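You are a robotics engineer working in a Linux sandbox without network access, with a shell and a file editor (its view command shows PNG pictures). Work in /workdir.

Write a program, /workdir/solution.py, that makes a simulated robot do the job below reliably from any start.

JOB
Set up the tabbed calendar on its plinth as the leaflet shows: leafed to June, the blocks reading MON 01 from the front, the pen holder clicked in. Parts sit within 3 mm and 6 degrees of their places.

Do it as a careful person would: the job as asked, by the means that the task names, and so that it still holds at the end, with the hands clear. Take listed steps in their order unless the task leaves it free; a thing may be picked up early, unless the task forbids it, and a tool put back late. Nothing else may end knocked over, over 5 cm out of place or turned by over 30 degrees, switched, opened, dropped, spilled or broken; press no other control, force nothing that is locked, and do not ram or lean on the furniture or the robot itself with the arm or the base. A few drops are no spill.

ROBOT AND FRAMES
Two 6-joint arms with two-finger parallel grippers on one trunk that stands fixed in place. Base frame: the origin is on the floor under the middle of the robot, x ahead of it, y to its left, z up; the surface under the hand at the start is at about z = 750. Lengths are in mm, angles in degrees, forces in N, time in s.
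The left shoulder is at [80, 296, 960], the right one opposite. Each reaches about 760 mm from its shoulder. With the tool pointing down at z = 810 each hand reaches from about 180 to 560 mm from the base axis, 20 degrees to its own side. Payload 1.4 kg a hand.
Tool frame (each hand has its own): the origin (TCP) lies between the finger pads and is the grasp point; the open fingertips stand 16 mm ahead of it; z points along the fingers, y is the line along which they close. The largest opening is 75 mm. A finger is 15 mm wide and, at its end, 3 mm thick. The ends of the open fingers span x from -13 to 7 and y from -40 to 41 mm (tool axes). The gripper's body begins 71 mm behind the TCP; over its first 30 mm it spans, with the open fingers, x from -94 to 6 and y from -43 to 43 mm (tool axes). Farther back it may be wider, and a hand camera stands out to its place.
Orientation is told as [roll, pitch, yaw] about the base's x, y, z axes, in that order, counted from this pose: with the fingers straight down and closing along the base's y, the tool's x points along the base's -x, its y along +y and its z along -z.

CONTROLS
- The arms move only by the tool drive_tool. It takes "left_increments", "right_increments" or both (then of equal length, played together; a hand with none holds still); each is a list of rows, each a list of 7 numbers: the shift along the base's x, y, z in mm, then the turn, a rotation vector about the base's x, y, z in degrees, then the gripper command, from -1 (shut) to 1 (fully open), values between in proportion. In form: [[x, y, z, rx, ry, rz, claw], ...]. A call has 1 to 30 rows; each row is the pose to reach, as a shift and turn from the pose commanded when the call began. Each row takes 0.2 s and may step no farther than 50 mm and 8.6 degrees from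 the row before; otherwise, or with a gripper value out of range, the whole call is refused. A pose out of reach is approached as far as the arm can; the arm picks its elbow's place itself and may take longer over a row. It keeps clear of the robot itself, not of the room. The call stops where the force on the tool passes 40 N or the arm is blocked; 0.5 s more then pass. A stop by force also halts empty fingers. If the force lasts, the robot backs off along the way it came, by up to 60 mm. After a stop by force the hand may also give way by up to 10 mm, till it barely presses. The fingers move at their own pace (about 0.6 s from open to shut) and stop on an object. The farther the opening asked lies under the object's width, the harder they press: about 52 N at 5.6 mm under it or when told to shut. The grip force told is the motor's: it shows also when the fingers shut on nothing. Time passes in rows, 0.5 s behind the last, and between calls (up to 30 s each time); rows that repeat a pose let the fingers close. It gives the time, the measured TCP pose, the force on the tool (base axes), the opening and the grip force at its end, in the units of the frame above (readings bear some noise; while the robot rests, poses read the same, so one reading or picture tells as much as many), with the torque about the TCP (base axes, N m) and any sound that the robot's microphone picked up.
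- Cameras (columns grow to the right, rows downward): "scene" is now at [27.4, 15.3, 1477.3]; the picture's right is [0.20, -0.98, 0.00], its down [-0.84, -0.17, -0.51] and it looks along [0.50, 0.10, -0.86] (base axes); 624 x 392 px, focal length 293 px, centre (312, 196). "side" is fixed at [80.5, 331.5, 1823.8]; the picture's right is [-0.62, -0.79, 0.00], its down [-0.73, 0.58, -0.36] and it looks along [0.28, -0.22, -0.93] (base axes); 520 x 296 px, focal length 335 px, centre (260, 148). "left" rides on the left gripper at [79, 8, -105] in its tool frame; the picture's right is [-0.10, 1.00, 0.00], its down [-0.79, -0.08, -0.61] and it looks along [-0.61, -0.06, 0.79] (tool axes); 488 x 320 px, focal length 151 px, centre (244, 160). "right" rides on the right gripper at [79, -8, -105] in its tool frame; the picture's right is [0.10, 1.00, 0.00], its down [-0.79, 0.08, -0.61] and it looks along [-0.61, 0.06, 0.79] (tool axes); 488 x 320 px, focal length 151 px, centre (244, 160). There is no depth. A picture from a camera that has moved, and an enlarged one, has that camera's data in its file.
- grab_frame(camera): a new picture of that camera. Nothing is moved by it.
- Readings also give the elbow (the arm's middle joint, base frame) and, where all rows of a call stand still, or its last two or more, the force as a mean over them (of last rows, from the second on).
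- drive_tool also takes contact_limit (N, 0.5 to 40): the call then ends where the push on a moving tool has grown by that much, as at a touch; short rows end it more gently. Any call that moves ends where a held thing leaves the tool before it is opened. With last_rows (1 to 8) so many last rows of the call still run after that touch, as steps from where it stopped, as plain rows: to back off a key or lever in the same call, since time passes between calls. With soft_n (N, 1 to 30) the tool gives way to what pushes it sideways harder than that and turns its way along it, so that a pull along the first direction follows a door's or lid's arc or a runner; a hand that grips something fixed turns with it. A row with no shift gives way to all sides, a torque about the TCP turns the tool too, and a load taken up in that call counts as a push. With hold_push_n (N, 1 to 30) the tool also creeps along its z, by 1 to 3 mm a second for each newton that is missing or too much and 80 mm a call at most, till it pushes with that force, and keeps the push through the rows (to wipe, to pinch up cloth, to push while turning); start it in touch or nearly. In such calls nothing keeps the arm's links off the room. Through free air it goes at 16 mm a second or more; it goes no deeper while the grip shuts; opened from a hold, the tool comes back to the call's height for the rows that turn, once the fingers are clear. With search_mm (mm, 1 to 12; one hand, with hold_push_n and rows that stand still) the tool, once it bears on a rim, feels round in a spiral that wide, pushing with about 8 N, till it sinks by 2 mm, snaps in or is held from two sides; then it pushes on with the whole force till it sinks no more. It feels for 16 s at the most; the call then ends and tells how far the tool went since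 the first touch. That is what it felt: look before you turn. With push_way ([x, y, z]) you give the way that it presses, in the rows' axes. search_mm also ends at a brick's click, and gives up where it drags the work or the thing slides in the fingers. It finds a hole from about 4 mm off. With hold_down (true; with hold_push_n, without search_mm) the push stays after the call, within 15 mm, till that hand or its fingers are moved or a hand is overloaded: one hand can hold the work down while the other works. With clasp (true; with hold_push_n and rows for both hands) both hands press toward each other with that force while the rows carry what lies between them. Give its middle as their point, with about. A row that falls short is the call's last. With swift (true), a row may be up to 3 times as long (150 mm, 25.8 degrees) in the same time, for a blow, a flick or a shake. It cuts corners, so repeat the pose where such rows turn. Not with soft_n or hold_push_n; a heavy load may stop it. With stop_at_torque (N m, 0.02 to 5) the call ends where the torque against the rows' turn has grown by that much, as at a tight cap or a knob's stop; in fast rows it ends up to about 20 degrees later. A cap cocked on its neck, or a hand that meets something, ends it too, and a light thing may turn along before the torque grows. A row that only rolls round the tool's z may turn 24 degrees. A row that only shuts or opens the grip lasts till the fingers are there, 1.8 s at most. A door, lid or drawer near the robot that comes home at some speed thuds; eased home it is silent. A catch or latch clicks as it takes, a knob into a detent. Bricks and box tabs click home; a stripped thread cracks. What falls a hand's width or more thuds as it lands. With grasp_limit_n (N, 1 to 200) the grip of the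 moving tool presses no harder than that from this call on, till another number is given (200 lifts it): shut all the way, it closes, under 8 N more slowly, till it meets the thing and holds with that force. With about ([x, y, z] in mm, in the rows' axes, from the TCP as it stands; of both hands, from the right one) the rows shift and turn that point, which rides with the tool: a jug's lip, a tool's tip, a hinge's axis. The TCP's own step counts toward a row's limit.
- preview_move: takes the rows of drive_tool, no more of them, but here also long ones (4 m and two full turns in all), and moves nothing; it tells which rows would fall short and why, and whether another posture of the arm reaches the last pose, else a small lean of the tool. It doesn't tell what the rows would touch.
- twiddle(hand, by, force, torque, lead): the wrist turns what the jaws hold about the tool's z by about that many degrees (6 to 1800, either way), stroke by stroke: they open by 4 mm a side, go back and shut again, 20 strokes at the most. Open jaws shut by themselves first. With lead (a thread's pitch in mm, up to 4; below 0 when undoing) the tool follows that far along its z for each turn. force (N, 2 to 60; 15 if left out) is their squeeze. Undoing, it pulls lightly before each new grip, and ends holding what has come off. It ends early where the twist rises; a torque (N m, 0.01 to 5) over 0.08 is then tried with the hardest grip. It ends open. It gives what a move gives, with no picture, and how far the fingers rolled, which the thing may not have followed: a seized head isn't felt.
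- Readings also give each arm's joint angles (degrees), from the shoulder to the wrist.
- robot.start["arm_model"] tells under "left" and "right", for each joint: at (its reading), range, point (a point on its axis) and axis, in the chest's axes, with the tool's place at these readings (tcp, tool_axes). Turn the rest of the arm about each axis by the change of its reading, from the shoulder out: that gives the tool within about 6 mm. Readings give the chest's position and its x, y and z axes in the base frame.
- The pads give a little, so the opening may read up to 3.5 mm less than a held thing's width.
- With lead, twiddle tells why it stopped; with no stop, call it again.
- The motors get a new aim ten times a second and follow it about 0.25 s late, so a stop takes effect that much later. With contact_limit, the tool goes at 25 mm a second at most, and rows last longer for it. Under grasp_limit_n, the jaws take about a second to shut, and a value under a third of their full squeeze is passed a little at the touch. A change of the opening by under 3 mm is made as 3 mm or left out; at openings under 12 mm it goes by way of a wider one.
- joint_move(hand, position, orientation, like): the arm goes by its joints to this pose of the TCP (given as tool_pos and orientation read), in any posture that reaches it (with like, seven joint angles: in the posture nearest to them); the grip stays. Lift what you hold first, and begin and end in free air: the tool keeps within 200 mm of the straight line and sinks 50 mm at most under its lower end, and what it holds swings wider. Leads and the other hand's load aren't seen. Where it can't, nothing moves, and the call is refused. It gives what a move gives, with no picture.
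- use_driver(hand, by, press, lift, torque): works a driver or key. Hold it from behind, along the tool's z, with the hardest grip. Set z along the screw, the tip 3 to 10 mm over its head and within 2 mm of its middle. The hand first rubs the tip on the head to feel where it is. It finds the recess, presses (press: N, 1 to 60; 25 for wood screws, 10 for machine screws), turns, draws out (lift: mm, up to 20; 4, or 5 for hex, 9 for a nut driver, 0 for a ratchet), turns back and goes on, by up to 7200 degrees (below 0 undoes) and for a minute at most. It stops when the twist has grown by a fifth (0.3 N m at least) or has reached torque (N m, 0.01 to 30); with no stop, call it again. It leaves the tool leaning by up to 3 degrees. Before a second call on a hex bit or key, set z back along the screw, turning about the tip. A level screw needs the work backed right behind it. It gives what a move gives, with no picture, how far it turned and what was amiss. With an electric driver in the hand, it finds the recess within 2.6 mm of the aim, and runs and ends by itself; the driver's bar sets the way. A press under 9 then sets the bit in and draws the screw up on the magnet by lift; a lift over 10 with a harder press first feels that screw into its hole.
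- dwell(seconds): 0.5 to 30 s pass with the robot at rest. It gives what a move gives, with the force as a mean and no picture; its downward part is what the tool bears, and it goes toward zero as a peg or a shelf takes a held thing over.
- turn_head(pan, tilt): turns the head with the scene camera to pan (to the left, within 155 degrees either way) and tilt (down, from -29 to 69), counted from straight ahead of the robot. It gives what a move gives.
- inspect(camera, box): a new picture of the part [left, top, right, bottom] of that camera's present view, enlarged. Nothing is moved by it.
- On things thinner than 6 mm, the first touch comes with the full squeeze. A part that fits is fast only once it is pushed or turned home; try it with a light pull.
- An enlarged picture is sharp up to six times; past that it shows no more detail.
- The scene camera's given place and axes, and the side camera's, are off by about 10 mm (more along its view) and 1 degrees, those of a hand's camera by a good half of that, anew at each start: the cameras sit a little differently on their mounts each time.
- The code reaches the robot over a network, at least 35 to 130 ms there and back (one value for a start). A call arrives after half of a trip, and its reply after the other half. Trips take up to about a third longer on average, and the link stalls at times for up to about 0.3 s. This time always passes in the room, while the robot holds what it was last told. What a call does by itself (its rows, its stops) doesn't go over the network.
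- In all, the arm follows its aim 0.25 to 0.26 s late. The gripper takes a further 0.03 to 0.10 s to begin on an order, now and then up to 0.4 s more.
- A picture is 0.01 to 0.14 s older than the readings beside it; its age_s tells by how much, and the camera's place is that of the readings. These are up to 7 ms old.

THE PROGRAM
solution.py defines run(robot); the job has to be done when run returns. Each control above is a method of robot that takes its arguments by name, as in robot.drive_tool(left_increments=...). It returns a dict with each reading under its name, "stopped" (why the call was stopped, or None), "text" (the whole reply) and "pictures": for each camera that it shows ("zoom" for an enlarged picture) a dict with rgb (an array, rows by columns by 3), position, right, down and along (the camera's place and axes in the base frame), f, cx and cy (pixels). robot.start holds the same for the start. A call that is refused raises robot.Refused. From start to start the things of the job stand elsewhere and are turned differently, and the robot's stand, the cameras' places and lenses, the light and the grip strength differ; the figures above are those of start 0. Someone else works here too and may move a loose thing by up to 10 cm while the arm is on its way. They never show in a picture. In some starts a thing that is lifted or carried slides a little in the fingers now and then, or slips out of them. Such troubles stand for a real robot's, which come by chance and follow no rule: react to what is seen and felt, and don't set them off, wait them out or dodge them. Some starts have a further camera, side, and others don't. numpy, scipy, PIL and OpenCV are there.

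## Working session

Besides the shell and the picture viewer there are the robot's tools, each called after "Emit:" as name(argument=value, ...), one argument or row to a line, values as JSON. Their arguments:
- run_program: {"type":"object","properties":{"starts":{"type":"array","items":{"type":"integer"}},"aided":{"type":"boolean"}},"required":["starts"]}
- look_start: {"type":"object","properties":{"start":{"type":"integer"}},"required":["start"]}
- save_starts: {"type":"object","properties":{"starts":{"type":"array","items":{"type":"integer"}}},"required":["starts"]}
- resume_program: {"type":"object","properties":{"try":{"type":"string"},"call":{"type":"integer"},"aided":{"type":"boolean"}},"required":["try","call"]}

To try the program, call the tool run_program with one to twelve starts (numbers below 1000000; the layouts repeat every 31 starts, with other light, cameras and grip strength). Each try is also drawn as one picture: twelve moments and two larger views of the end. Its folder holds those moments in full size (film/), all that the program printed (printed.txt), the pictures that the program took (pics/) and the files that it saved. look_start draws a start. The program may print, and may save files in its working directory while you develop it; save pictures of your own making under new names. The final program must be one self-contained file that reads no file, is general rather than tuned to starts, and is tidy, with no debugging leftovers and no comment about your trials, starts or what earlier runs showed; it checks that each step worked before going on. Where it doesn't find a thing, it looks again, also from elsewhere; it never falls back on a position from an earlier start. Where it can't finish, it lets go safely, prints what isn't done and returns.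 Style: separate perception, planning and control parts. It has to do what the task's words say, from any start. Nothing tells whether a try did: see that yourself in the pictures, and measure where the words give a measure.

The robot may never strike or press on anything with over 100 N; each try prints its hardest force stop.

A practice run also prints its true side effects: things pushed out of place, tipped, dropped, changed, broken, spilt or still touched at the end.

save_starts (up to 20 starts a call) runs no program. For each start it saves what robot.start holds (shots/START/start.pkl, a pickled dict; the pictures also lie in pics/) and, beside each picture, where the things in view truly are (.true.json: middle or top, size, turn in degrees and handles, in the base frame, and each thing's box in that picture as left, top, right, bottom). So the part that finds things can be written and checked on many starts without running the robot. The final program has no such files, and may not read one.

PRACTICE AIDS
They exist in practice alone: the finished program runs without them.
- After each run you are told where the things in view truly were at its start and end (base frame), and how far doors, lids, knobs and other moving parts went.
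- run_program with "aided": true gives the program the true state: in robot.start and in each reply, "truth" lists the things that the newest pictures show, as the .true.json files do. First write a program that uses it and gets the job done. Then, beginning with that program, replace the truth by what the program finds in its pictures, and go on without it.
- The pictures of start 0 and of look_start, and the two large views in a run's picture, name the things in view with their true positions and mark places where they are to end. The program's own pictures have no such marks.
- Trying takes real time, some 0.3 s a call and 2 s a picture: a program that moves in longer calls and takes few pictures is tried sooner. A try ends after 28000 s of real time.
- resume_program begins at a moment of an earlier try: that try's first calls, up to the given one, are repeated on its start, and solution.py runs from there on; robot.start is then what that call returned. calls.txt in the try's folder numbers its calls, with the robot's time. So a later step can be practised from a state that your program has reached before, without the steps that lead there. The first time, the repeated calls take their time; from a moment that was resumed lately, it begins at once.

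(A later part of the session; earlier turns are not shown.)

```bash
cd /workdir && cat src/job.py
```

```text
from survey import *
# ======================================================================
# Control: the job, step by step
# ======================================================================
RIB_WIDTH, BOARDS_WIDTH, RINGS_WIDTH = 70.6, 4.0, 11.4
TOUCH_GIVE = 1.2
LOOKOUTS = [[330, 130, 260], [250, -60, 260], [0, -90, 300], [-280, -40, 280]]
TITLES = {"plinth": "plinth", "calendar": "calendar", "rack": "pen rack", "weekday": "weekday block",
          "white": "white cube", "red": "red cube", "holder": "pen holder", "pen": "desk pen"}


class Job:
    def __init__(self, robot):
        self.link, self.layout = Link(robot), Layout()
        self.left, self.right = self.arms = [Arm(self.link, name, self.layout) for name in ("left", "right")]
        self.survey = Survey(Camera(self.link, "scene"), self.arms, self.layout)
        self.left.other, self.right.other = self.right, self.left
        self.grip, self.move, self.clicked, self.bedded = None, None, False, False
        self.reaches = {}

    # ---- moving and looking round ----

    def park(self):
        for arm in self.arms:
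            arm.park()

    def carry_to(self, arm, name, goal, pace):
        arrived = arm.go(goal, pace)
        need(arm.carries, f"the {TITLES[name]} slipped from the {arm.name} hand")
        need(arrived, f"there is no way for the {TITLES[name]}")

    def cameras(self):
        """The head; then the hands, as they hover over one part of the desk after another."""
        yield self.survey.head
        pad = self.layout["pad"]
        for eye in transform(pad, LOOKOUTS):
            target = np.r_[eye[:2] + 30 * pad[:2, 1], PAD_TOP]
            for arm in sorted(self.arms, key=lambda each: -each.side * eye[1]):
                if arm.calibrated and not arm.carries and arm.go(arm.viewpoint(target, [eye - back * X for back in (0, 40, 80)])):
                    yield arm.camera
                    arm.park()
                    break

    def find(self, name):
        need(any(self.survey.find(name, camera) for camera in self.cameras()), f"the {TITLES[name]} is nowhere to be seen")
        self.park()
        return self.layout[name]

    def get_ready(self):
        """Finds the things, and calibrates both hands on the plinth."""
        need(self.survey.find_desk(), "the desk pad with the plinth is nowhere to be seen")
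        plinth = self.layout["plinth"]
        for name in ("calendar", "rack", "holder", "pen", *BLOCK_SIZES):
            self.survey.find(name, self.survey.head)
        for arm in self.arms:
            arm.calibrate(plinth, self.layout.corners("calendar"))
            arm.park()
        self.left.calibrated = self.right.calibrated = length(difference(self.find("plinth"), plinth)) < 3

    def is_ready(self):
        return all(arm.calibrated for arm in self.arms)

    # ---- the plinth ----

    def plinth_is_handy(self):
        plinth = self.find("plinth")
        return abs(wrap(yaw_of(plinth) - yaw_of(self.layout["pad"]))) <= 8 and can_set_on(self.right, plinth)

    def move_plinth(self):
        plan = plan_plinth_move(self.layout, self.arms)
        need(plan is not None, "there is no room to move the plinth")
        arm, grip, way = plan
        hand, plinth = arm.hand, self.layout["plinth"]
        hand.open_to(FULL_OPENING)
        homeward = unit((hand.chain.points[0] - place_of(plinth)) * [1, 1, 0])
        above = [shifted(plinth @ grip, 60 * Z + back * homeward) for back in (0, 20, 40, 60)]
        need(arm.go(arm.best(above, spare=15)), "the plinth is out of reach")
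        seen = arm.sight(EDGES["plinth"], plinth, 0.6, hidden=self.layout.corners("calendar"))
        need(seen is not None, "the plinth is not where it was")
        arm.close_in(shifted(seen @ grip, 2 * Z), shifted(seen @ grip, 12 * Z))
        hand.lean(-10 * Z, rows=3)
        for force in (10, 200):
            hand.open_to(0, grasp_limit_n=force)
        need(arm.holds(RIB_WIDTH), "the fingers missed the plinth's grooves")
        way = [frame @ grip for frame in way]
        for goals, pace in ((way[:1], 0.3), (way[1:2], 0.3), (way[2:3], 0.3), (way[3:-2], 0.7), (way[-2:-1], 0.4)):
            hand.glide(*goals, pace=pace)
            need(arm.holds(RIB_WIDTH), "the plinth slipped from the fingers")
            hand.settle(goals[-1], within=np.full(6, 2.5), tries=3)
        hand.glide(way[-1], pace=0.1, learn=False)
        hand.lean(-10 * Z, rows=3)
        arm.let_go(FULL_OPENING, 70)
        self.layout.note("plinth", way[-1] @ inverse(grip))

    # ---- step 1: the calendar into the grooves ----

    def measure_calendar(self):
        """The standing calendar's pose in the plinth's frame."""
        if not self.survey.inspect_calendar():
            self.find("plinth")
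            need(self.survey.inspect_calendar(), "the calendar is not to be seen on its plinth")
        return self.layout.on_plinth("calendar")

    def calendar_stands(self):
        if any(arm.carries for arm in self.arms):
            return False
        self.find("calendar")
        return self.layout.bases["calendar"] == "plinth" and in_grooves(self.measure_calendar())

    def stand_calendar(self):
        """Goes on from wherever the calendar is: on its riser, in a hand, fallen flat, or standing out of the grooves."""
        base = self.layout.bases.get("calendar")
        if self.survey.landmarks is None:
            self.survey.learn_print()
        if base == "pad" and not foot_overhangs(self.layout):
            return self.lay_on_riser()
        self.find("plinth")
        if base == "plinth":
            self.take_by_rings(self.layout["calendar"], RING_LOOKS[1:])
            self.right.hand.glide(shifted(self.right.hand.pose, 35 * Z), pace=0.3)
        else:
            if base == "pad":
                self.lift_calendar()
            if not self.right.carries:
                self.hand_over()
            self.swing_open()
        self.set_in_grooves()

    def lay_on_riser(self):
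        """Takes a calendar that has fallen flat by its rings, and lays it back where its lower edge can be gripped."""
        plan = plan_relaying(self.layout, self.arms)
        need(plan is not None, "the fallen calendar is out of reach")
        arm, grip = plan
        hand, lying, end = arm.hand, self.layout["calendar"], self.layout["riser"] @ LAYING @ grip
        hand.open_to(FLAT_OPENING)
        need(arm.go(shifted(lying @ grip, 90 * Z)), "there is no way to the calendar")
        lying = arm.sight(self.survey.front, lying, 0.45, slack=6)
        need(lying is not None, "the calendar is not where it was")
        arm.close_in(lying @ grip, shifted(lying @ grip, 18 * Z), within=1.5)
        hand.press(shifted(lying @ grip, -4 * Z), -1.5 * Z)
        hand.open_to(0, grasp_limit_n=200)
        hand.glide(shifted(lying @ grip, 100 * Z), pace=0.25)
        need(arm.holds(RINGS_WIDTH), f"the {arm.name} hand missed the calendar's rings")
        self.layout.note_taken("calendar")
        arm.carry(tent_balls(grip))
        arrived = arm.go(shifted(end, 100 * Z), 0.4)
        need(arm.carries, f"the calendar slipped from the {arm.name} hand")
        hand.glide(shifted(end if arrived else lying @ grip, 2 * Z), pace=0.2, learn=False)
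        arm.let_go(FLAT_OPENING)

    def lift_calendar(self):
        """Takes the lying calendar by its lower edge. That is raised before the fingers shut, lest they squeeze it out."""
        arm, hand, lying = self.left, self.left.hand, self.layout["calendar"]
        looks = [lying @ pose(rx(20) @ rz(yaw) @ TOOL_DOWN, [-30, -150, 150]) for yaw in (60, 90, 30)]
        need(arm.go(arm.best(looks)), "the calendar is out of reach")
        lying = arm.sight(self.survey.front, lying, 0.7, slack=10)
        need(lying is not None, "the calendar is not where it was")
        posture = arm.best(FOOT_POSTURES, lambda each: [lying @ at for at in foot_approach(*each)],
                           opening=FOOT_OPENING, ignore=("calendar", "riser", "desk"), spare=8, gap=9)
        need(posture is not None, "the calendar's lower edge is out of reach")
        ready, before, grip, raised, *lift = foot_approach(*posture)
        hand.open_to(FOOT_OPENING)
        need(arm.go(lying @ ready), "the calendar is out of reach")
        lying = arm.sight(self.survey.front, lying, 0.45)
        need(lying is not None, "the calendar is not where it was")
        arm.close_in(lying @ grip, lying @ before, within=2)
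        hand.open_to(FOOT_OPENING - 19)
        hand.glide(lying @ raised, pace=0.25)
        hand.open_to(0, grasp_limit_n=200)
        hand.glide(*[lying @ at for at in lift], pace=0.4)
        need(arm.holds(BOARDS_WIDTH), "the left hand missed the calendar")
        self.grip = foot_grip(posture[0])
        self.layout.note_taken("calendar")
        arm.carry(balls_of("calendar", self.grip))

    def take_by_rings(self, calendar, looks):
        arm, hand = self.right, self.right.hand
        hand.open_to(50)
        for look, slack in zip(looks, (10, 4)):
            need(arm.go(calendar @ look), "the calendar's rings are out of reach")
            calendar = arm.sight(self.survey.front, calendar, 0.5, slack)
            need(calendar is not None, "the right hand can't see the calendar")
        hand.glide(*[calendar @ at for at in RING_APPROACH[:-1]], pace=0.6)
        arm.close_in(calendar @ ring_grip(), calendar @ RING_APPROACH[-1])
        grip = inverse(calendar) @ hand.pose
        hand.open_to(0, grasp_limit_n=200)
        need(arm.holds(RINGS_WIDTH), "the right hand missed the calendar's rings")
        self.grip = grip
        self.layout.note_taken("calendar")
        arm.carry(tent_balls(grip))

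    def hand_over(self):
        """Passes the calendar to the right hand."""
        left, right = self.arms
        offers = (each for each in handover_poses() if right.merit(
            [each @ at for at in (*RING_LOOKS, *RING_APPROACH, ring_grip())], 50, ("other arm",), spare=8) >= 1)
        offer = left.best(offers, lambda each: [each @ self.grip], spare=8)
        need(offer is not None, "there is no room to pass the calendar over")
        self.carry_to(left, "calendar", offer @ self.grip, 0.6)
        left.hand.settle(offer @ self.grip, within=np.full(6, 3.0), tries=2)
        self.take_by_rings(left.hand.pose @ inverse(self.grip), RING_LOOKS)
        left.let_go(40, 70)
        left.park()

    def swing_open(self):
        """Holds the calendar face up, so that its back board swings out, and sees how it has turned in the fingers.

        The hinge holds that board only while it is tipped little farther than it will stand.
        """
        arm, hand = self.right, self.right.hand
        if tilt_of(hand.pose @ inverse(self.grip)) > 42:
            self.carry_to(arm, "calendar", arm.best(each @ self.grip for each in handover_poses()), 0.5)
        seen = self.survey.head.sight(self.survey.front, hand.pose @ inverse(self.grip), (6, 6, 4, 5, 5, 3), 0.5)
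        if seen is not None:
            self.grip = pose(inverse(seen) @ hand.pose, place_of(self.grip))
            arm.load = tent_balls(self.grip)

    def set_in_grooves(self):
        """Lowers the calendar step by step while the left hand watches it, and lets it go."""
        left, right = self.arms
        hand, plinth, height = right.hand, self.layout["plinth"], 25
        above = [shifted(plinth @ SETTING @ self.grip, [-back, 0, 45 - back / 4]) for back in (0, 20, 40)]
        self.carry_to(right, "calendar", right.best(above, spare=1, gap=5), 0.5)
        left.hand.open_to(0)
        eyes = transform(plinth, [[-240, -170, 190], [-260, -150, 220], [-200, -200, 220]])
        need(left.go(left.viewpoint(transform(plinth, [-30, 10, 45]), eyes)), "the left hand can't get a view")
        for _ in range(8):
            goal = shifted(plinth @ SETTING @ self.grip, height * Z)
            hand.glide(goal, pace=0.2)
            hand.settle(goal, transform(inverse(self.grip), [0, FOOT, -40]), (0.8, 0.8, 1.5, 0.8, 0.5, 0.5), tries=5)
            need(right.carries, "the calendar slipped from the right hand")
            seen, spread = self.survey.watch_calendar(left.camera, hand.pose @ inverse(self.grip))
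            need(seen is not None, "the left hand can't see the calendar over the plinth")
            self.grip = inverse(plinth @ seen) @ hand.pose
            if spread < SPREAD - 0.4:
                hand.glide(shifted(hand.pose, 30 * Z), pace=0.3)
                raise Trouble("the calendar's back board has swung in")
            lowered = shifted(seen, (SETTING[2, 3] - seen[2, 3]) * Z)
            if height == 3 and setting_error(lowered, CALENDAR_WAIST) < 2 and in_grooves(lowered):
                break
            height = 3 if height <= 12 and setting_error(lowered, CALENDAR_FEET) < 3 else 12
        hand.glide(shifted(plinth @ SETTING @ self.grip, -1.5 * Z), pace=0.08, learn=False)
        right.let_go(34)
        self.layout.note("calendar", plinth @ SETTING)

    # ---- step 2: leafing ----

    def shows_june(self):
        self.measure_calendar()
        return self.survey.month == JUNE

    def turn_leaf(self):
        """Lifts the front leaf by its tab and lets it fall behind; the right hand takes the tabs on the right."""
        month, calendar = self.survey.month, self.layout["calendar"]
        need(month < JUNE, "the calendar is leafed past June")
        arm = self.left if month % 2 else self.right
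        posture = arm.best(LEAF_POSTURES, lambda each: [calendar @ at for at in leaf_stroke(month, each)],
                           opening=0, ignore=("calendar",), spare=8, gap=9)
        need(posture is not None, "a tab is out of reach")
        ready, beside, behind, *over, away = leaf_stroke(month, posture)
        calendar = self.come_to_calendar(arm, ready)
        arm.close_in(calendar @ behind, calendar @ beside, within=1.5)
        arm.hand.glide(*[calendar @ at for at in over])
        arm.hand.glide(calendar @ away)

    def come_to_calendar(self, arm, ready):
        """Takes the shut fingers to this pose in the calendar's frame. Gives the calendar's pose as seen from there."""
        arm.hand.open_to(0)
        need(arm.go(self.layout["calendar"] @ ready), "there is no way to the calendar")
        calendar = arm.sight(self.survey.front, self.layout["calendar"], 0.45)
        need(calendar is not None, f"the {arm.name} hand can't see the calendar")
        return calendar

    def calendar_is_centred(self):
        calendar = self.measure_calendar()
        return in_grooves(calendar) and length(calendar_miss(calendar)) < (2.2 if self.clicked else 1.6)

    def nudge_calendar(self):
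        """Pushes the calendar toward its place with a fingertip. A push that falls short tells how far the next has to reach."""
        calendar, standing = self.layout["calendar"], self.layout.on_plinth("calendar")
        miss = calendar_miss(standing)
        way = max((X, -X, Y, -Y), key=lambda each: each @ miss)
        end = -way[0] or np.copysign(1, yaw_of(standing))
        for arm in self.arms if end < 0 and way[1] <= 0 else self.arms[::-1]:
            touch = arm.best(nudge_touches(way, end), lambda each: [calendar @ at for at in nudge_stroke(each, way)],
                             opening=0, ignore=("calendar",), spare=10, gap=5)
            if touch is not None:
                break
        need(touch is not None, "the calendar's edge is out of reach")
        hand, along, push = arm.hand, self.layout["plinth"][:3, :3] @ way, (arm.name, *way)
        calendar = self.come_to_calendar(arm, nudge_stroke(touch, way)[0])
        ready, before, touching = (calendar @ at for at in nudge_stroke(touch, way))
        need(hand.glide(before, pace=0.5), f"the {arm.name} hand was held up")
        hand.settle(before)
        reached = hand.creep(touching, along, self.reaches.get(push, along @ transform(touching, FINGERTIP) + way @ miss + 0.8))
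        hand.glide(before, ready, pace=0.5)
        self.park()
        self.reaches[push] = reached + way @ calendar_miss(self.measure_calendar())

    # ---- steps 3 to 5: the blocks, the holder and the pen ----

    def is_seated(self, name):
        self.find("plinth")
        if any(arm.carries for arm in self.arms):
            return False
        self.find(name)
        return sits_in_seat(name, self.layout.on_plinth(name)) and (name != "holder" or self.clicked)

    def seat(self, name):
        """Takes a small part, unless a hand has it already, and brings it to its seat or to a stop on the way.

        A holder that is in its hole is only pressed on: a pull would lift the plinth.
        """
        if name == "holder" and self.layout.socket_of(name) == "plinth":
            return self.bed_holder()
        if not any(arm.carries for arm in self.arms):
            self.move = (plan_block_move if name in BLOCK_SIZES else plan_rod_move)(self.layout, self.arms[::-1], name)
            need(self.move is not None, f"the {TITLES[name]} is out of reach")
            self.survey.remember_desk(name)
            if not self.grasp(self.move):
                return self.move.arm.back_off()
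            self.lift(self.move)
        put = {"holder": self.plug_in, "pen": self.put_in_holder}.get(name, self.put_in_pocket)
        (put if self.move.base == "plinth" else self.set_down)(self.move)
        self.leave(self.move)

    def grasp(self, move):
        """Shuts the fingers on a part. Tells False, with the part's pose put right, if it lies otherwise than was thought."""
        arm, hand, name, grip = move.arm, move.arm.hand, move.name, move.grip
        guess, up = self.layout[name], hover_for(name) * Z
        hand.open_to(opening_for(name, grip, move.spare))
        above = shifted(twisted(guess, move.twist) @ grip, up)
        need(arm.go(above), f"there is no way to the {TITLES[name]}")
        seen = self.survey.sight_part(arm.camera, name)
        if seen is None and arm.go(above @ offset(z=-40)):
            seen = self.survey.sight_part(arm.camera, name)
        need(seen is not None, f"the {TITLES[name]} is not where it was")
        if name in ROD_SIZES:
            seen = pose(axes_from(seen[:3, 2], guess[:3, 1]), place_of(seen))
        if (np.abs(difference(seen, guess)) > [15, 15, 10, 15, 15, 15]).any():
            self.layout.note(name, seen)
            return False
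        goal = twisted(seen, move.twist) @ grip
        arm.close_in(goal, shifted(goal, 0.55 * (up - up @ goal[:3, 1] * goal[:3, 1])), within=1.5)
        if has_fallen(name, seen):
            hand.press(shifted(goal, -3 * Z), -1.5 * Z)
        hand.open_to(0, grasp_limit_n=200)
        need(arm.holds(opening_for(name, grip) - 1, 4), f"the fingers missed the {TITLES[name]}")
        return True

    def lift(self, move):
        arm, name = move.arm, move.name
        arm.hand.glide(shifted(arm.hand.pose, hover_for(name) * Z), pace=0.3)
        need(arm.holds(opening_for(name, move.grip) - 2, 3.5), f"the {TITLES[name]} slipped from the fingers")
        self.layout.note_taken(name)
        arm.carry(balls_of(name, move.grip, 10))
        self.grip = move.grip
        self.measure_grip(move)

    def measure_grip(self, move):
        """Tells whether the held part shows where it was, or near it."""
        grip = move.arm.camera.measure_grip(EDGES[move.name], self.grip)
        self.grip = self.grip if grip is None else grip
        return grip is not None

    def bring(self, move, near):
        """Brings the held part to rest in this pose near its place. Gives the pose of its base as the hand sees it."""
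        arm, hand, name = move.arm, move.arm.hand, move.name
        base = self.layout[move.base]
        above = shifted(base @ move.end @ self.grip, hover_for(name) * Z)
        self.carry_to(arm, name, above, 0.7)
        hand.settle(above, within=np.full(6, 2.0), tries=2)
        need(self.measure_grip(move), f"the {TITLES[name]} is not to be seen in the hand")
        foot = place_of(inverse(self.grip))
        if move.base == "plinth":
            base = self.survey.sight_plinth_past(arm.camera, name, hand.pose @ inverse(self.grip), base, (4, 4, 1.5, 0.7, 0.7, 1.2))
            need(base is not None, "the plinth is not where it was")
            hand.glide(shifted(base @ near @ self.grip, 4 * Z), pace=0.25)
            hand.settle(shifted(base @ near @ self.grip, 4 * Z), foot, tries=3)
            nearer = self.survey.sight_plinth_past(arm.camera, name, hand.pose @ inverse(self.grip), base, (1, 1, 0.5, 0.3, 0.3, 0.4))
            base = base if nearer is None else nearer
        hand.glide(base @ near @ self.grip, pace=0.25)
        hand.settle(base @ near @ self.grip, foot)
        return base

    def set_down(self, move):
        hand, base = move.arm.hand, self.bring(move, shifted(move.end, 7 * Z))
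        hand.glide(base @ move.end @ self.grip, pace=0.06, learn=False)
        hand.press(shifted(base @ move.end @ self.grip, -2 * Z), -1.5 * Z)

    def put_in_holder(self, move):
        """The pen's tip enters along the line of sight, so that an error in distance does no harm.

        It goes on down in a loose grip, which does not lever the holder.
        """
        hand, sight = move.arm.hand, -unit(transform(self.grip, place_of(move.arm.camera.mount)))
        before, entered, sunk = (move.end @ offset(*BORE_DEPTH * Z + step) for step in (-13 * sight, 1.5 * sight, -15 * Z))
        base = self.bring(move, before)
        hand.glide(base @ entered @ self.grip, pace=0.06, learn=False)
        hand.settle(base @ entered @ self.grip, place_of(inverse(self.grip)), (1.2, 1.2, 3, 2, 2, 3), tries=2)
        hand.glide(base @ sunk @ self.grip, pace=0.06, learn=False)
        self.measure_grip(move)
        if (np.abs(difference(hand.pose @ inverse(self.grip), base @ sunk)[:3]) > 7).any():
            self.lift_off(move, 35)
            raise Trouble("the desk pen missed its holder")
        hand.open_to(0, grasp_limit_n=3)
        hand.glide(base @ move.end @ self.grip, pace=0.06, learn=False)
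        hand.press(base @ move.end @ self.grip, -1.5 * Z)

    def feel_for_seat(self, move, base):
        """Dips the part's lowest corner into its seat, draws it against the walls there and sets it upright.

        Gives the way drawn, and how far the part rose meanwhile.
        """
        hand, way = move.arm.hand, base[:3, :3] @ drawing_way(move.dips[0])
        dipped, drawn, upright = (base @ frame @ self.grip for frame in move.dips[0][1:])
        hand.press(dipped, -1.5 * Z, rows=4)
        touch = lowest_height(move.name, hand.pose @ inverse(self.grip))
        hand.press(drawn, 3 * way - 1.5 * Z, rows=5)
        hand.press(upright, 1.5 * way - 3 * Z, rows=4)
        return way, lowest_height(move.name, hand.pose @ inverse(self.grip)) - touch

    def lift_off(self, move, height):
        """Lifts a part that missed its seat; the next try draws it another way."""
        move.dips = move.dips[1:] + move.dips[:1]
        move.arm.hand.relax()
        move.arm.hand.glide(shifted(move.arm.hand.pose, height * Z), pace=0.3)

    def put_in_pocket(self, move):
        hand = move.arm.hand
        way, rise = self.feel_for_seat(move, self.bring(move, move.dips[0][0]))
        if rise > 1.5:
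            self.lift_off(move, hover_for(move.name))
            raise Trouble(f"the {TITLES[move.name]} did not sink into its pocket")
        middle = shifted(hand.pose, -2.2 * way)
        hand.relax()
        hand.glide(shifted(middle, 1.5 * Z), learn=False)
        hand.press(middle, -1.5 * Z)

    def touch_plinth(self, move, near):
        """Sets the holder down on the plinth's top from this pose, and lifts it again.

        Gives the plinth's pose, put right along the line of sight, where the camera tells it least well.
        """
        hand, base = move.arm.hand, self.bring(move, near)
        hand.press(shifted(base @ near @ self.grip, -12 * Z), -1.5 * Z, rows=5)
        held = hand.pose @ inverse(self.grip)
        rise = lowest_height(move.name, inverse(base) @ held) + TOUCH_GIVE
        base = slid_along_sight(held, move.arm.camera.pose, rise) @ inverse(held) @ base
        hand.glide(base @ near @ self.grip, pace=0.25, learn=False)
        return base

    def plug_in(self, move):
        hand, over = move.arm.hand, move.dips[0][0]
        base = self.touch_plinth(move, shifted(over, -9 * drawing_way(move.dips[0])))
        over, seen = (base @ frame @ self.grip for frame in (shifted(over, -2.5 * Z), move.end))
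        hand.glide(over, pace=0.25)
        hand.settle(over, place_of(inverse(self.grip)))
        self.link.sounds = ""
        way, _ = self.feel_for_seat(move, base)
        felt = pose(seen, [*(place_of(hand.pose) - 0.7 * way)[:2], seen[2, 3]])
        hand.press(felt, -7 * Z, rows=3)
        if "snap" not in self.link.sounds and hand.pose[2, 3] > felt[2, 3] + 0.62 * PEG_LENGTH:
            self.lift_off(move, 25)
            stayed = self.survey.sight_plinth_past(move.arm.camera, move.name, hand.pose @ inverse(self.grip), base, (3, 3, 3, 0.7, 0.7, 1))
            need(stayed is None or stayed[2, 3] > base[2, 3] + 6, "the pen holder did not sink into its hole")
            hand.press(felt, -7 * Z, rows=10)
        for force in range(11, 24, 4):
            if "snap" in self.link.sounds or not hand.press(felt, -force * Z):
                break
        self.clicked = "snap" in self.link.sounds

    def holder_is_upright(self):
        return self.bedded and tilt_of(self.find("holder")) < 1.1

    def bed_holder(self):
        """Bears down on the holder's rim with shut fingers and rocks it, so that its collar comes to lie flat."""
        plan = plan_bedding(self.layout, self.arms[::-1])
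        need(plan is not None, "the pen holder's top is out of reach")
        arm, touch = plan
        hand = arm.hand
        hand.open_to(0)
        need(arm.go(shifted(self.layout["holder"] @ touch, 40 * Z)), "there is no way to the pen holder")
        seen = self.survey.sight_part(arm.camera, "holder")
        need(seen is not None, "the plinth is not where it was")
        goal = seen @ touch
        arm.close_in(shifted(goal, 5 * Z), shifted(goal, 14 * Z))
        hand.press(goal, -5 * Z, rows=3)
        need(hand.pose[2, 3] > goal[2, 3] - 8, "the fingers missed the pen holder's rim")
        self.bedded = all(hand.press(goal, rz(yaw_of(seen)) @ force, rows=2) for force in bedding_forces(touch))
        self.clicked = "snap" in self.link.sounds
        arm.let_go(0, 40)

    def leave(self, move):
        arm, hand = move.arm, move.arm.hand
        hand.relax()
        hand.open_to(opening_for(move.name, move.grip, LEAVING_SPARE if move.name in BLOCK_SIZES else 20))
        arm.load = arm.load[:0]
        hand.glide(shifted(hand.pose, hover_for(move.name) * Z), pace=0.3)
        self.layout.note(move.name, self.layout[move.base] @ move.end)

    # ---- the whole ----

    def achieve(self, is_done, attempt, tries):
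        """Makes attempts till a look shows that the step is done. Tells whether it is."""
        for remaining in range(tries, -1, -1):
            try:
                self.park()
                if is_done():
                    return True
                if remaining:
                    attempt()
            except (Trouble, self.link.robot.Refused) as trouble:
                print(f"Trouble: {trouble}.")
                for arm in self.arms:
                    arm.back_off()
        return False

    def do(self):
        """Takes the steps in their order, then goes over them once more. Gives what is not done."""
        for arm in self.arms:
            arm.hand.swing(arm.rest)
        steps = {"finding the things": (self.is_ready, self.get_ready, 3),
                 "standing the calendar in the grooves": (self.calendar_stands, self.stand_calendar, 6),
                 "leafing to June": (self.shows_june, self.turn_leaf, 11),
                 "centring the calendar": (self.calendar_is_centred, self.nudge_calendar, 7),
                 **{f"seating the {TITLES[name]}": (partial(self.is_seated, name), partial(self.seat, name), 7) for name in SEATS}}
        titles = list(steps)
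        preparations = {titles[1]: (self.plinth_is_handy, self.move_plinth, 4), titles[-1]: (self.holder_is_upright, self.bed_holder, 3)}
        for k, title in enumerate(titles):
            if title in preparations:
                self.achieve(*preparations[title])
            done = self.achieve(*steps[title])
            if not done and (k < 3 or any(arm.carries for arm in self.arms) or "holder" in title and not self.clicked):
                return titles[k:]
        return [title for title in titles[2:] if not self.achieve(*steps[title][:2], 2)]

    def withdraw(self):
        """Puts down what the hands still carry, and takes them clear."""
        for arm in self.arms:
            if arm.carries:
                arm.put_down(transform(self.layout["pad"], [[x, y, 0] for y in (60, 0, -60) for x in range(-300, 400, 50)]))
        self.park()


def run(robot):
    job = Job(robot)
    undone = job.do()
    job.withdraw()
    print("Not done: " + "; ".join(undone) + "." if undone else "The calendar is set up.")
```

```bash
cd /workdir && cat dev/lab3.py && cat dev/drops.py && cat dev/wrap.py && ls runs/093_start104 | head -30
```

```text
import sys; sys.path.insert(0,'/workdir/src'); sys.path.insert(0,'/workdir/dev')
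import pickle,os,time,traceback
import job as _job,cell as _cell,eyes as _eyes,vision as _vision,arms as _arms
from job import *
np.set_printoptions(precision=1,suppress=True,linewidth=200)
LOG=open('log.txt','a') if '/runs/' in os.getcwd() else sys.stdout
def log(*a,**k): print(*a,file=LOG,flush=True,**k)
def truth(link,name,k=0):
    t=[t for t in link.readings.get('truth',[]) if t['name']==name]
    return t[k] if len(t)>k else None
def tr(link,*names):
    for t in link.readings.get('truth',[]):
        if any(n in t['name'] for n in names): log('   T',t['name'],t['centre'],t.get('yaw',''),t.get('tilt',''),t.get('now',''))
def draw(view,pairs,scale=1.5):
    im=cv2.resize(view.rgb.astype(np.uint8)[:,:,::-1],None,fx=scale,fy=scale,interpolation=cv2.INTER_CUBIC)
    for model,T in pairs:
        _,px,_,_=edge_pieces(view,model,T)
        for a,b in px: cv2.line(im,tuple(((a*scale-.5)*16).astype(int)),tuple(((b*scale-.5)*16).astype(int)),(0,255,0),1,cv2.LINE_AA,4)
    return im
_n=[0];DUMP=[0]
def snap(view,*pairs,tag='',**more):
    _n[0]+=1;cv2.imwrite(f'dbg_{_n[0]:03d}_{tag}.jpg',draw(view,pairs))
    pickle.dump(dict(rgb=view.rgb.astype(np.uint8),f=view.focal,cx=view.centre[0],cy=view.centre[1],camera=view.camera,free=view.free,**more),open(f'view_{_n[0]:03d}.pkl','wb'))
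def load_view(path):
    d=pickle.load(open(path,'rb'));v=View(d,d['camera']);v.free=d['free'];return v,d
_locate=_vision.locate
def traced(view,model,guess,doubt,*a,**k):
    fit=_locate(view,model,guess,doubt,*a,**k);f=sys._getframe(1);who=f.f_code.co_name
    while who in('sight','locate_block'): f=f.f_back;who=f.f_code.co_name
    if 'name' in f.f_locals: who+='_'+str(f.f_locals['name'])
    if DUMP[0] or fit.support<0.5: snap(view,(model,fit.frame),tag=who,guess=guess,frame=fit.frame,doubt=doubt)
    else: _n[0]+=1
    log(f' [{_n[0]}]',who,round(fit.support,2),fit.count,difference(fit.frame,guess),'wk',round(fit.weakest,2));return fit
if '/runs/' in os.getcwd():
    for m in list(sys.modules.values()):
        if getattr(m,'locate',None) is _locate: m.locate=traced
    _send=Hand.send
    def send(s,aims,**o):
        r=_send(s,aims,**o)
        if s.halted: log('  HALT',s.name,s.halted,s.link.readings.get(s.halted,''),s.joints)
        return r
    Hand.send=send
def save(j,name):
    r=j.link.robot;j.link.robot=None;j.link.readings.pop('pictures',None);pickle.dump(j,open(name+'.pkl','wb'));j.link.robot=r
def load(robot,path):
    j=pickle.load(open(path,'rb'));j.link.robot=robot;j.link.readings.update(robot.start);j.survey.__dict__.setdefault('landmarks',None);j.survey.arms=j.arms;j.layout.note_pad(j.layout['pad']);return j
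if '/runs/' in os.getcwd():
    TRACE=open('trace.txt','a');_call=Link.call
    def call(s,control,**a):
        r=_call(s,control,**a)
        if control not in('inspect','grab_frame'):
            h='left' if 'left_increments' in a else 'right';R=s.readings;f=sys._getframe(1);names=[]
            while f and len(names)<6:
                if f.f_code.co_name not in('send','follow','run','<module>'): names.append(f.f_code.co_name)
                if f.f_code.co_name=='run': break
                f=f.f_back
            print(s.robot._n-1,R['clock'],h[0],len(a.get(h+'_increments',[])),'/'.join(names[:3][::-1]),R[h+'_tool_pos'],R[h+'_orientation'],'w',R[h+'_gripper_width'],R[h+'_grip_force'],'F',R[h+'_force'],r.get('stopped') or '',r.get('heard',''),*[f'{k}:{r[k]}' for k in r if k not in s.robot.start and k not in('stopped','text','pictures','truth','heard') and 'allow' not in k and 'mean' not in k],file=TRACE,flush=True)
        return r
    Link.call=call
    _settle=Hand.settle
    def settle(s,goal,point=None,*a,**k):
        r=_settle(s,goal,point,*a,**k);c=offset(*(FINGERTIP if point is None else point));print('   settled',r,difference(goal@c,s.pose@c),file=TRACE,flush=True);return r
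    Hand.settle=settle
if '/runs/' in os.getcwd():
    JL=open('joints.txt','a');_send2=Hand.send
    def send2(s,aims,**o):
        q0=s.joints;r=_send2(s,aims,**o);q=s.joints;a=s.chain.solve(s.aim,q)[0];b=s.chain.solve(aims[-2],q)[0] if len(aims)>1 else q0
        print(s.link.robot._n-1,int(s.name=='left'),len(aims),int(r),round(s.opening,1),*np.r_[q0,q,a,b,s.leads.ravel()].round(3),file=JL,flush=True);return r
    Hand.send=send2

TRUE={'tabbed calendar':(-17.6,11.3,82.8),'weekday block':place_of(SEATS['weekday']),'pen holder':place_of(SEATS['holder'])+[0,0,28],'desk pen':place_of(SEATS['pen'])+[0,0,67]}
def true_state(j):
    T=j.link.readings.get('truth',[]);p=[t for t in T if t['name']=='calendar plinth'];out=[]
    if not p: return ''
    P=pose(rz(p[0]['yaw']),np.array(p[0]['centre'])+[0,0,9])
    for t in T:
        if t['name'] in TRUE or t['name']=='date cube':
            c=transform(inverse(P),t['centre']);d=min((c-g for g in([TRUE[t['name']]] if t['name'] in TRUE else[place_of(SEATS[k]) for k in('white','red')])),key=length)
            if length(d)<40: out.append(f"{t['name'].split()[-1][:4]}{d} {wrap(t['yaw']-p[0]['yaw']):.0f}/{t.get('tilt',0):.0f}")
    return ' '.join(out)
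if '/runs/' in os.getcwd():
    _ach=Job.achieve;_k=[0]
    def nm(f): return f.__name__ if hasattr(f,'__name__') else f.func.__name__+'_'+f.args[0]
    def ach(j,is_done,attempt,tries):
        def w(f,check):
            def g():
                try: r=f()
                except Trouble as e:
                    log('## TROUBLE',nm(f),e,'call',j.link.robot._n-1,'t',j.link.readings['clock'],[round(a.hand.opening,1) for a in j.arms])
                    for a in j.arms:
                        if not a.parked: snap(a.camera.look(),tag='trouble_'+a.name)
                    snap(j.survey.head.look(),tag='trouble_head',truth=j.link.readings.get('truth'));raise
                k=f.args[0] if hasattr(f,'args') else 'calendar' if 'plinth'==j.layout.bases.get('calendar') else None
                m=difference(j.layout.on_plinth(k),SEATS.get(k,STANDING)) if check and k else ''
                if check and k=='calendar': m=f"{-calendar_miss(j.layout.on_plinth(k))} m{j.survey.month}"
                log('##',nm(f),r,m,'call',j.link.robot._n-1,'t',j.link.readings['clock'],true_state(j) if check else '')
                if check: save(j,f'state_{j.link.robot._n-1}')
                return r
            return g
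        return _ach(j,w(is_done,1),w(attempt,0),tries)
    Job.achieve=ach
def resume(robot,path):
    j=load(robot,path);undone=j.do();j.withdraw();print(undone);return j
def true_of(j,name):
    T=j.link.readings.get('truth',[]);p=[t for t in T if t['name']=='calendar plinth']
    key={'weekday':'weekday block','holder':'pen holder','pen':'desk pen'}.get(name,'date cube')
    if not p: return None
    P=pose(rz(p[0]['yaw']),np.array(p[0]['centre'])+[0,0,9]);c=[(transform(inverse(P),t['centre']),t) for t in T if t['name']==key]
    if not c: return None
    c,t=min(c,key=lambda e:length((e[0]-place_of(SEATS[name]))[:2]));return c,wrap(t['yaw']-p[0]['yaw']),t.get('tilt',0)
if '/runs/' in os.getcwd():
    _bring=Job.bring
    def bring(j,move,near):
        base=_bring(j,move,near);t=true_of(j,move.name)
        if t and move.base=='plinth':
            b=inverse(base)@move.arm.hand.pose@inverse(j.grip);mid={'holder':28,'pen':67}.get(move.name,0)
            log('## hover',move.name,move.arm.name,'true-believed',t[0]-transform(b,[0,0,mid]),'tilt',t[2],round(tilt_of(b)),'toolz',(inverse(base)@move.arm.hand.pose)[:3,2],'grip',difference(j.grip,move.grip),'call',j.link.robot._n-1)
            j.base_seen=base;save(j,f'hover_{j.link.robot._n-1}')
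        return base
    Job.bring=bring
    _press=Hand.press
    def press(s,goal,force,rows=1):
        r=_press(s,goal,force,rows);j=sys._getframe(1).f_locals.get('self');t=isinstance(j,Job) and j.move and true_of(j,j.move.name)
        if t: print('   pressed',np.array(force),'off goal',difference(s.pose,goal),'true',t[0]-place_of(SEATS[j.move.name]),t[1:],file=TRACE,flush=True)
        return r
    Hand.press=press
if '/runs/' in os.getcwd():
    _touch=Job.touch_plinth
    def touch_plinth(j,move,near):
        base=_touch(j,move,near);t=true_of(j,move.name)
        if t: log('## touched true-believed',t[0]-transform(inverse(base)@move.arm.hand.pose@inverse(j.grip),[0,0,28]),'shift',place_of(base)-place_of(j.base_seen),'call',j.link.robot._n-1)
        return base
    Job.touch_plinth=touch_plinth
if '/runs/' in os.getcwd():
    _watch=Survey.watch_calendar
    def watch_calendar(s,camera,calendar):
        r=_watch(s,camera,calendar);J=type('J',(),dict(link=s.head.link))
        if r[0] is not None: log('## watch',(transform(r[0],CALENDAR_WAIST)-transform(STANDING,CALENDAR_WAIST)).mean(0),round(tilt_of(r[0]),1),'spread',r[1],true_state(J),[t.get('now') for t in s.head.link.readings.get('truth',[]) if t['name']=='back board'])
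        return r
    Survey.watch_calendar=watch_calendar
from lab3 import *
import lab3,survey as _survey
def hook(names,seed=0):
    todo=set(names);carry=Job.carry_to
    def carry_to(j,arm,name,goal,pace):
        if name not in todo: return carry(j,arm,name,goal,pace)
        todo.discard(name);hand=arm.hand;rng=np.random.default_rng([seed,int(j.link.readings['clock']*10)])
        def follow(path,**o):
            del hand.follow
            k=int(rng.uniform(0.1,0.9)*len(path));hand.follow(path[:k+1],learn=False)
            hand.claw=min(1,2*(hand.opening+25)/75-1);hand.follow((path[k+1:]+path[-1:]*3)[:3],learn=False);hand.open_to(0);hand.open_to(0)
            log('## DROPPED',name,k,len(path),'call',j.link.robot._n-1);return False
        hand.follow=follow
        return carry(j,arm,name,goal,pace)
    Job.carry_to=carry_to
def watch():
    cp=_survey.changed_places
    def changed_places(view,before):
        r=cp(view,before);snap(view,tag='changes',before=before.rgb.astype(np.uint8));log(f' [{lab3._n[0]}] changes',np.array(r).round().tolist());return r
    _survey.changed_places=changed_places
    seat=Job.seat
    def seat2(j,name):
        f=j.layout[name];mid=transform(f,PART_SIZES[name][2]/2*Z*(name in ROD_SIZES));key={'weekday':'weekday block','holder':'pen holder','pen':'desk pen'}.get(name,'date cube')
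        t=min((t for t in j.link.readings.get('truth',[]) if t['name']==key),key=lambda t:length(t['centre']-mid),default=None)
        if t and not any(a.carries for a in j.arms): log('## at',name,transform(inverse(j.layout['plinth']),mid).round(),'err',mid-t['centre'],'tilt',round(tilt_of(f)),t.get('tilt',0))
        return seat(j,name)
    Job.seat=seat2;seat2.__name__='seat'
    grasp=Job.grasp
    def grasp2(j,m):
        log('## move',m.name,m.arm.name[0],'grip',round(-np.sign(m.grip[0,2])*(180-tilt_of(m.grip))),'tool',round(180-tilt_of(twisted(j.layout[m.name],m.twist)@m.grip)),'to',m.base,round(tilt_of(m.end)));return grasp(j,m)
    Job.grasp=grasp2
    st=Job.is_seated
    def is_seated(j,name):
        DUMP[0]=1;return st(j,name)
    Job.is_seated=is_seated
def calendar_test(robot,seed=0,path=None,phase=None):
    j=load(robot,path) if path else Job(robot)
    if not path:
        for a in j.arms: a.hand.swing(a.rest)
        j.achieve(j.is_ready,j.get_ready,3);j.achieve(j.plinth_is_handy,j.move_plinth,4)
    rng=np.random.default_rng([seed,int(abs(place_of(j.layout['pad'])[1]))])
    if seed>=0:
        todo=[rng.choice(['left','right']) if phase is None else phase];carry=Job.carry_to
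        def carry_to(j,arm,name,goal,pace):
            if arm.name not in todo: return carry(j,arm,name,goal,pace)
            todo.clear();hand=arm.hand
            def follow(path,**o):
                del hand.follow
                k=int(rng.uniform(0,1)*len(path));hand.follow(path[:k+1],learn=False)
                hand.claw=2*(hand.opening+4)/75-1;hand.follow((path[k+1:]+path[-1:]*3)[:3],learn=False);hand.open_to(0);hand.open_to(0)
                log('## DROPPED calendar',arm.name,k,len(path),'call',j.link.robot._n-1);return False
            hand.follow=follow
            return carry(j,arm,name,goal,pace)
        Job.carry_to=carry_to
    print(j.achieve(j.calendar_stands,j.stand_calendar,6));j.withdraw()
import sys; sys.path.insert(0,'/workdir/dev')
from lab3 import *
calls.txt
dbg_015_sight_block_weekday.jpg
dbg_016_sight_block_weekday.jpg
dbg_017_sight_block_weekday.jpg
dbg_018_sight_block_weekday.jpg
dbg_046_trouble_left.jpg
dbg_047_trouble_head.jpg
film
film.png
joints.txt
log.txt
pics
printed.txt
solution.py
state_2.pkl
state_47.pkl
state_48.pkl
state_49.pkl
state_75.pkl
trace.txt
view_015.pkl
view_016.pkl
view_017.pkl
view_018.pkl
view_046.pkl
view_047.pkl
```

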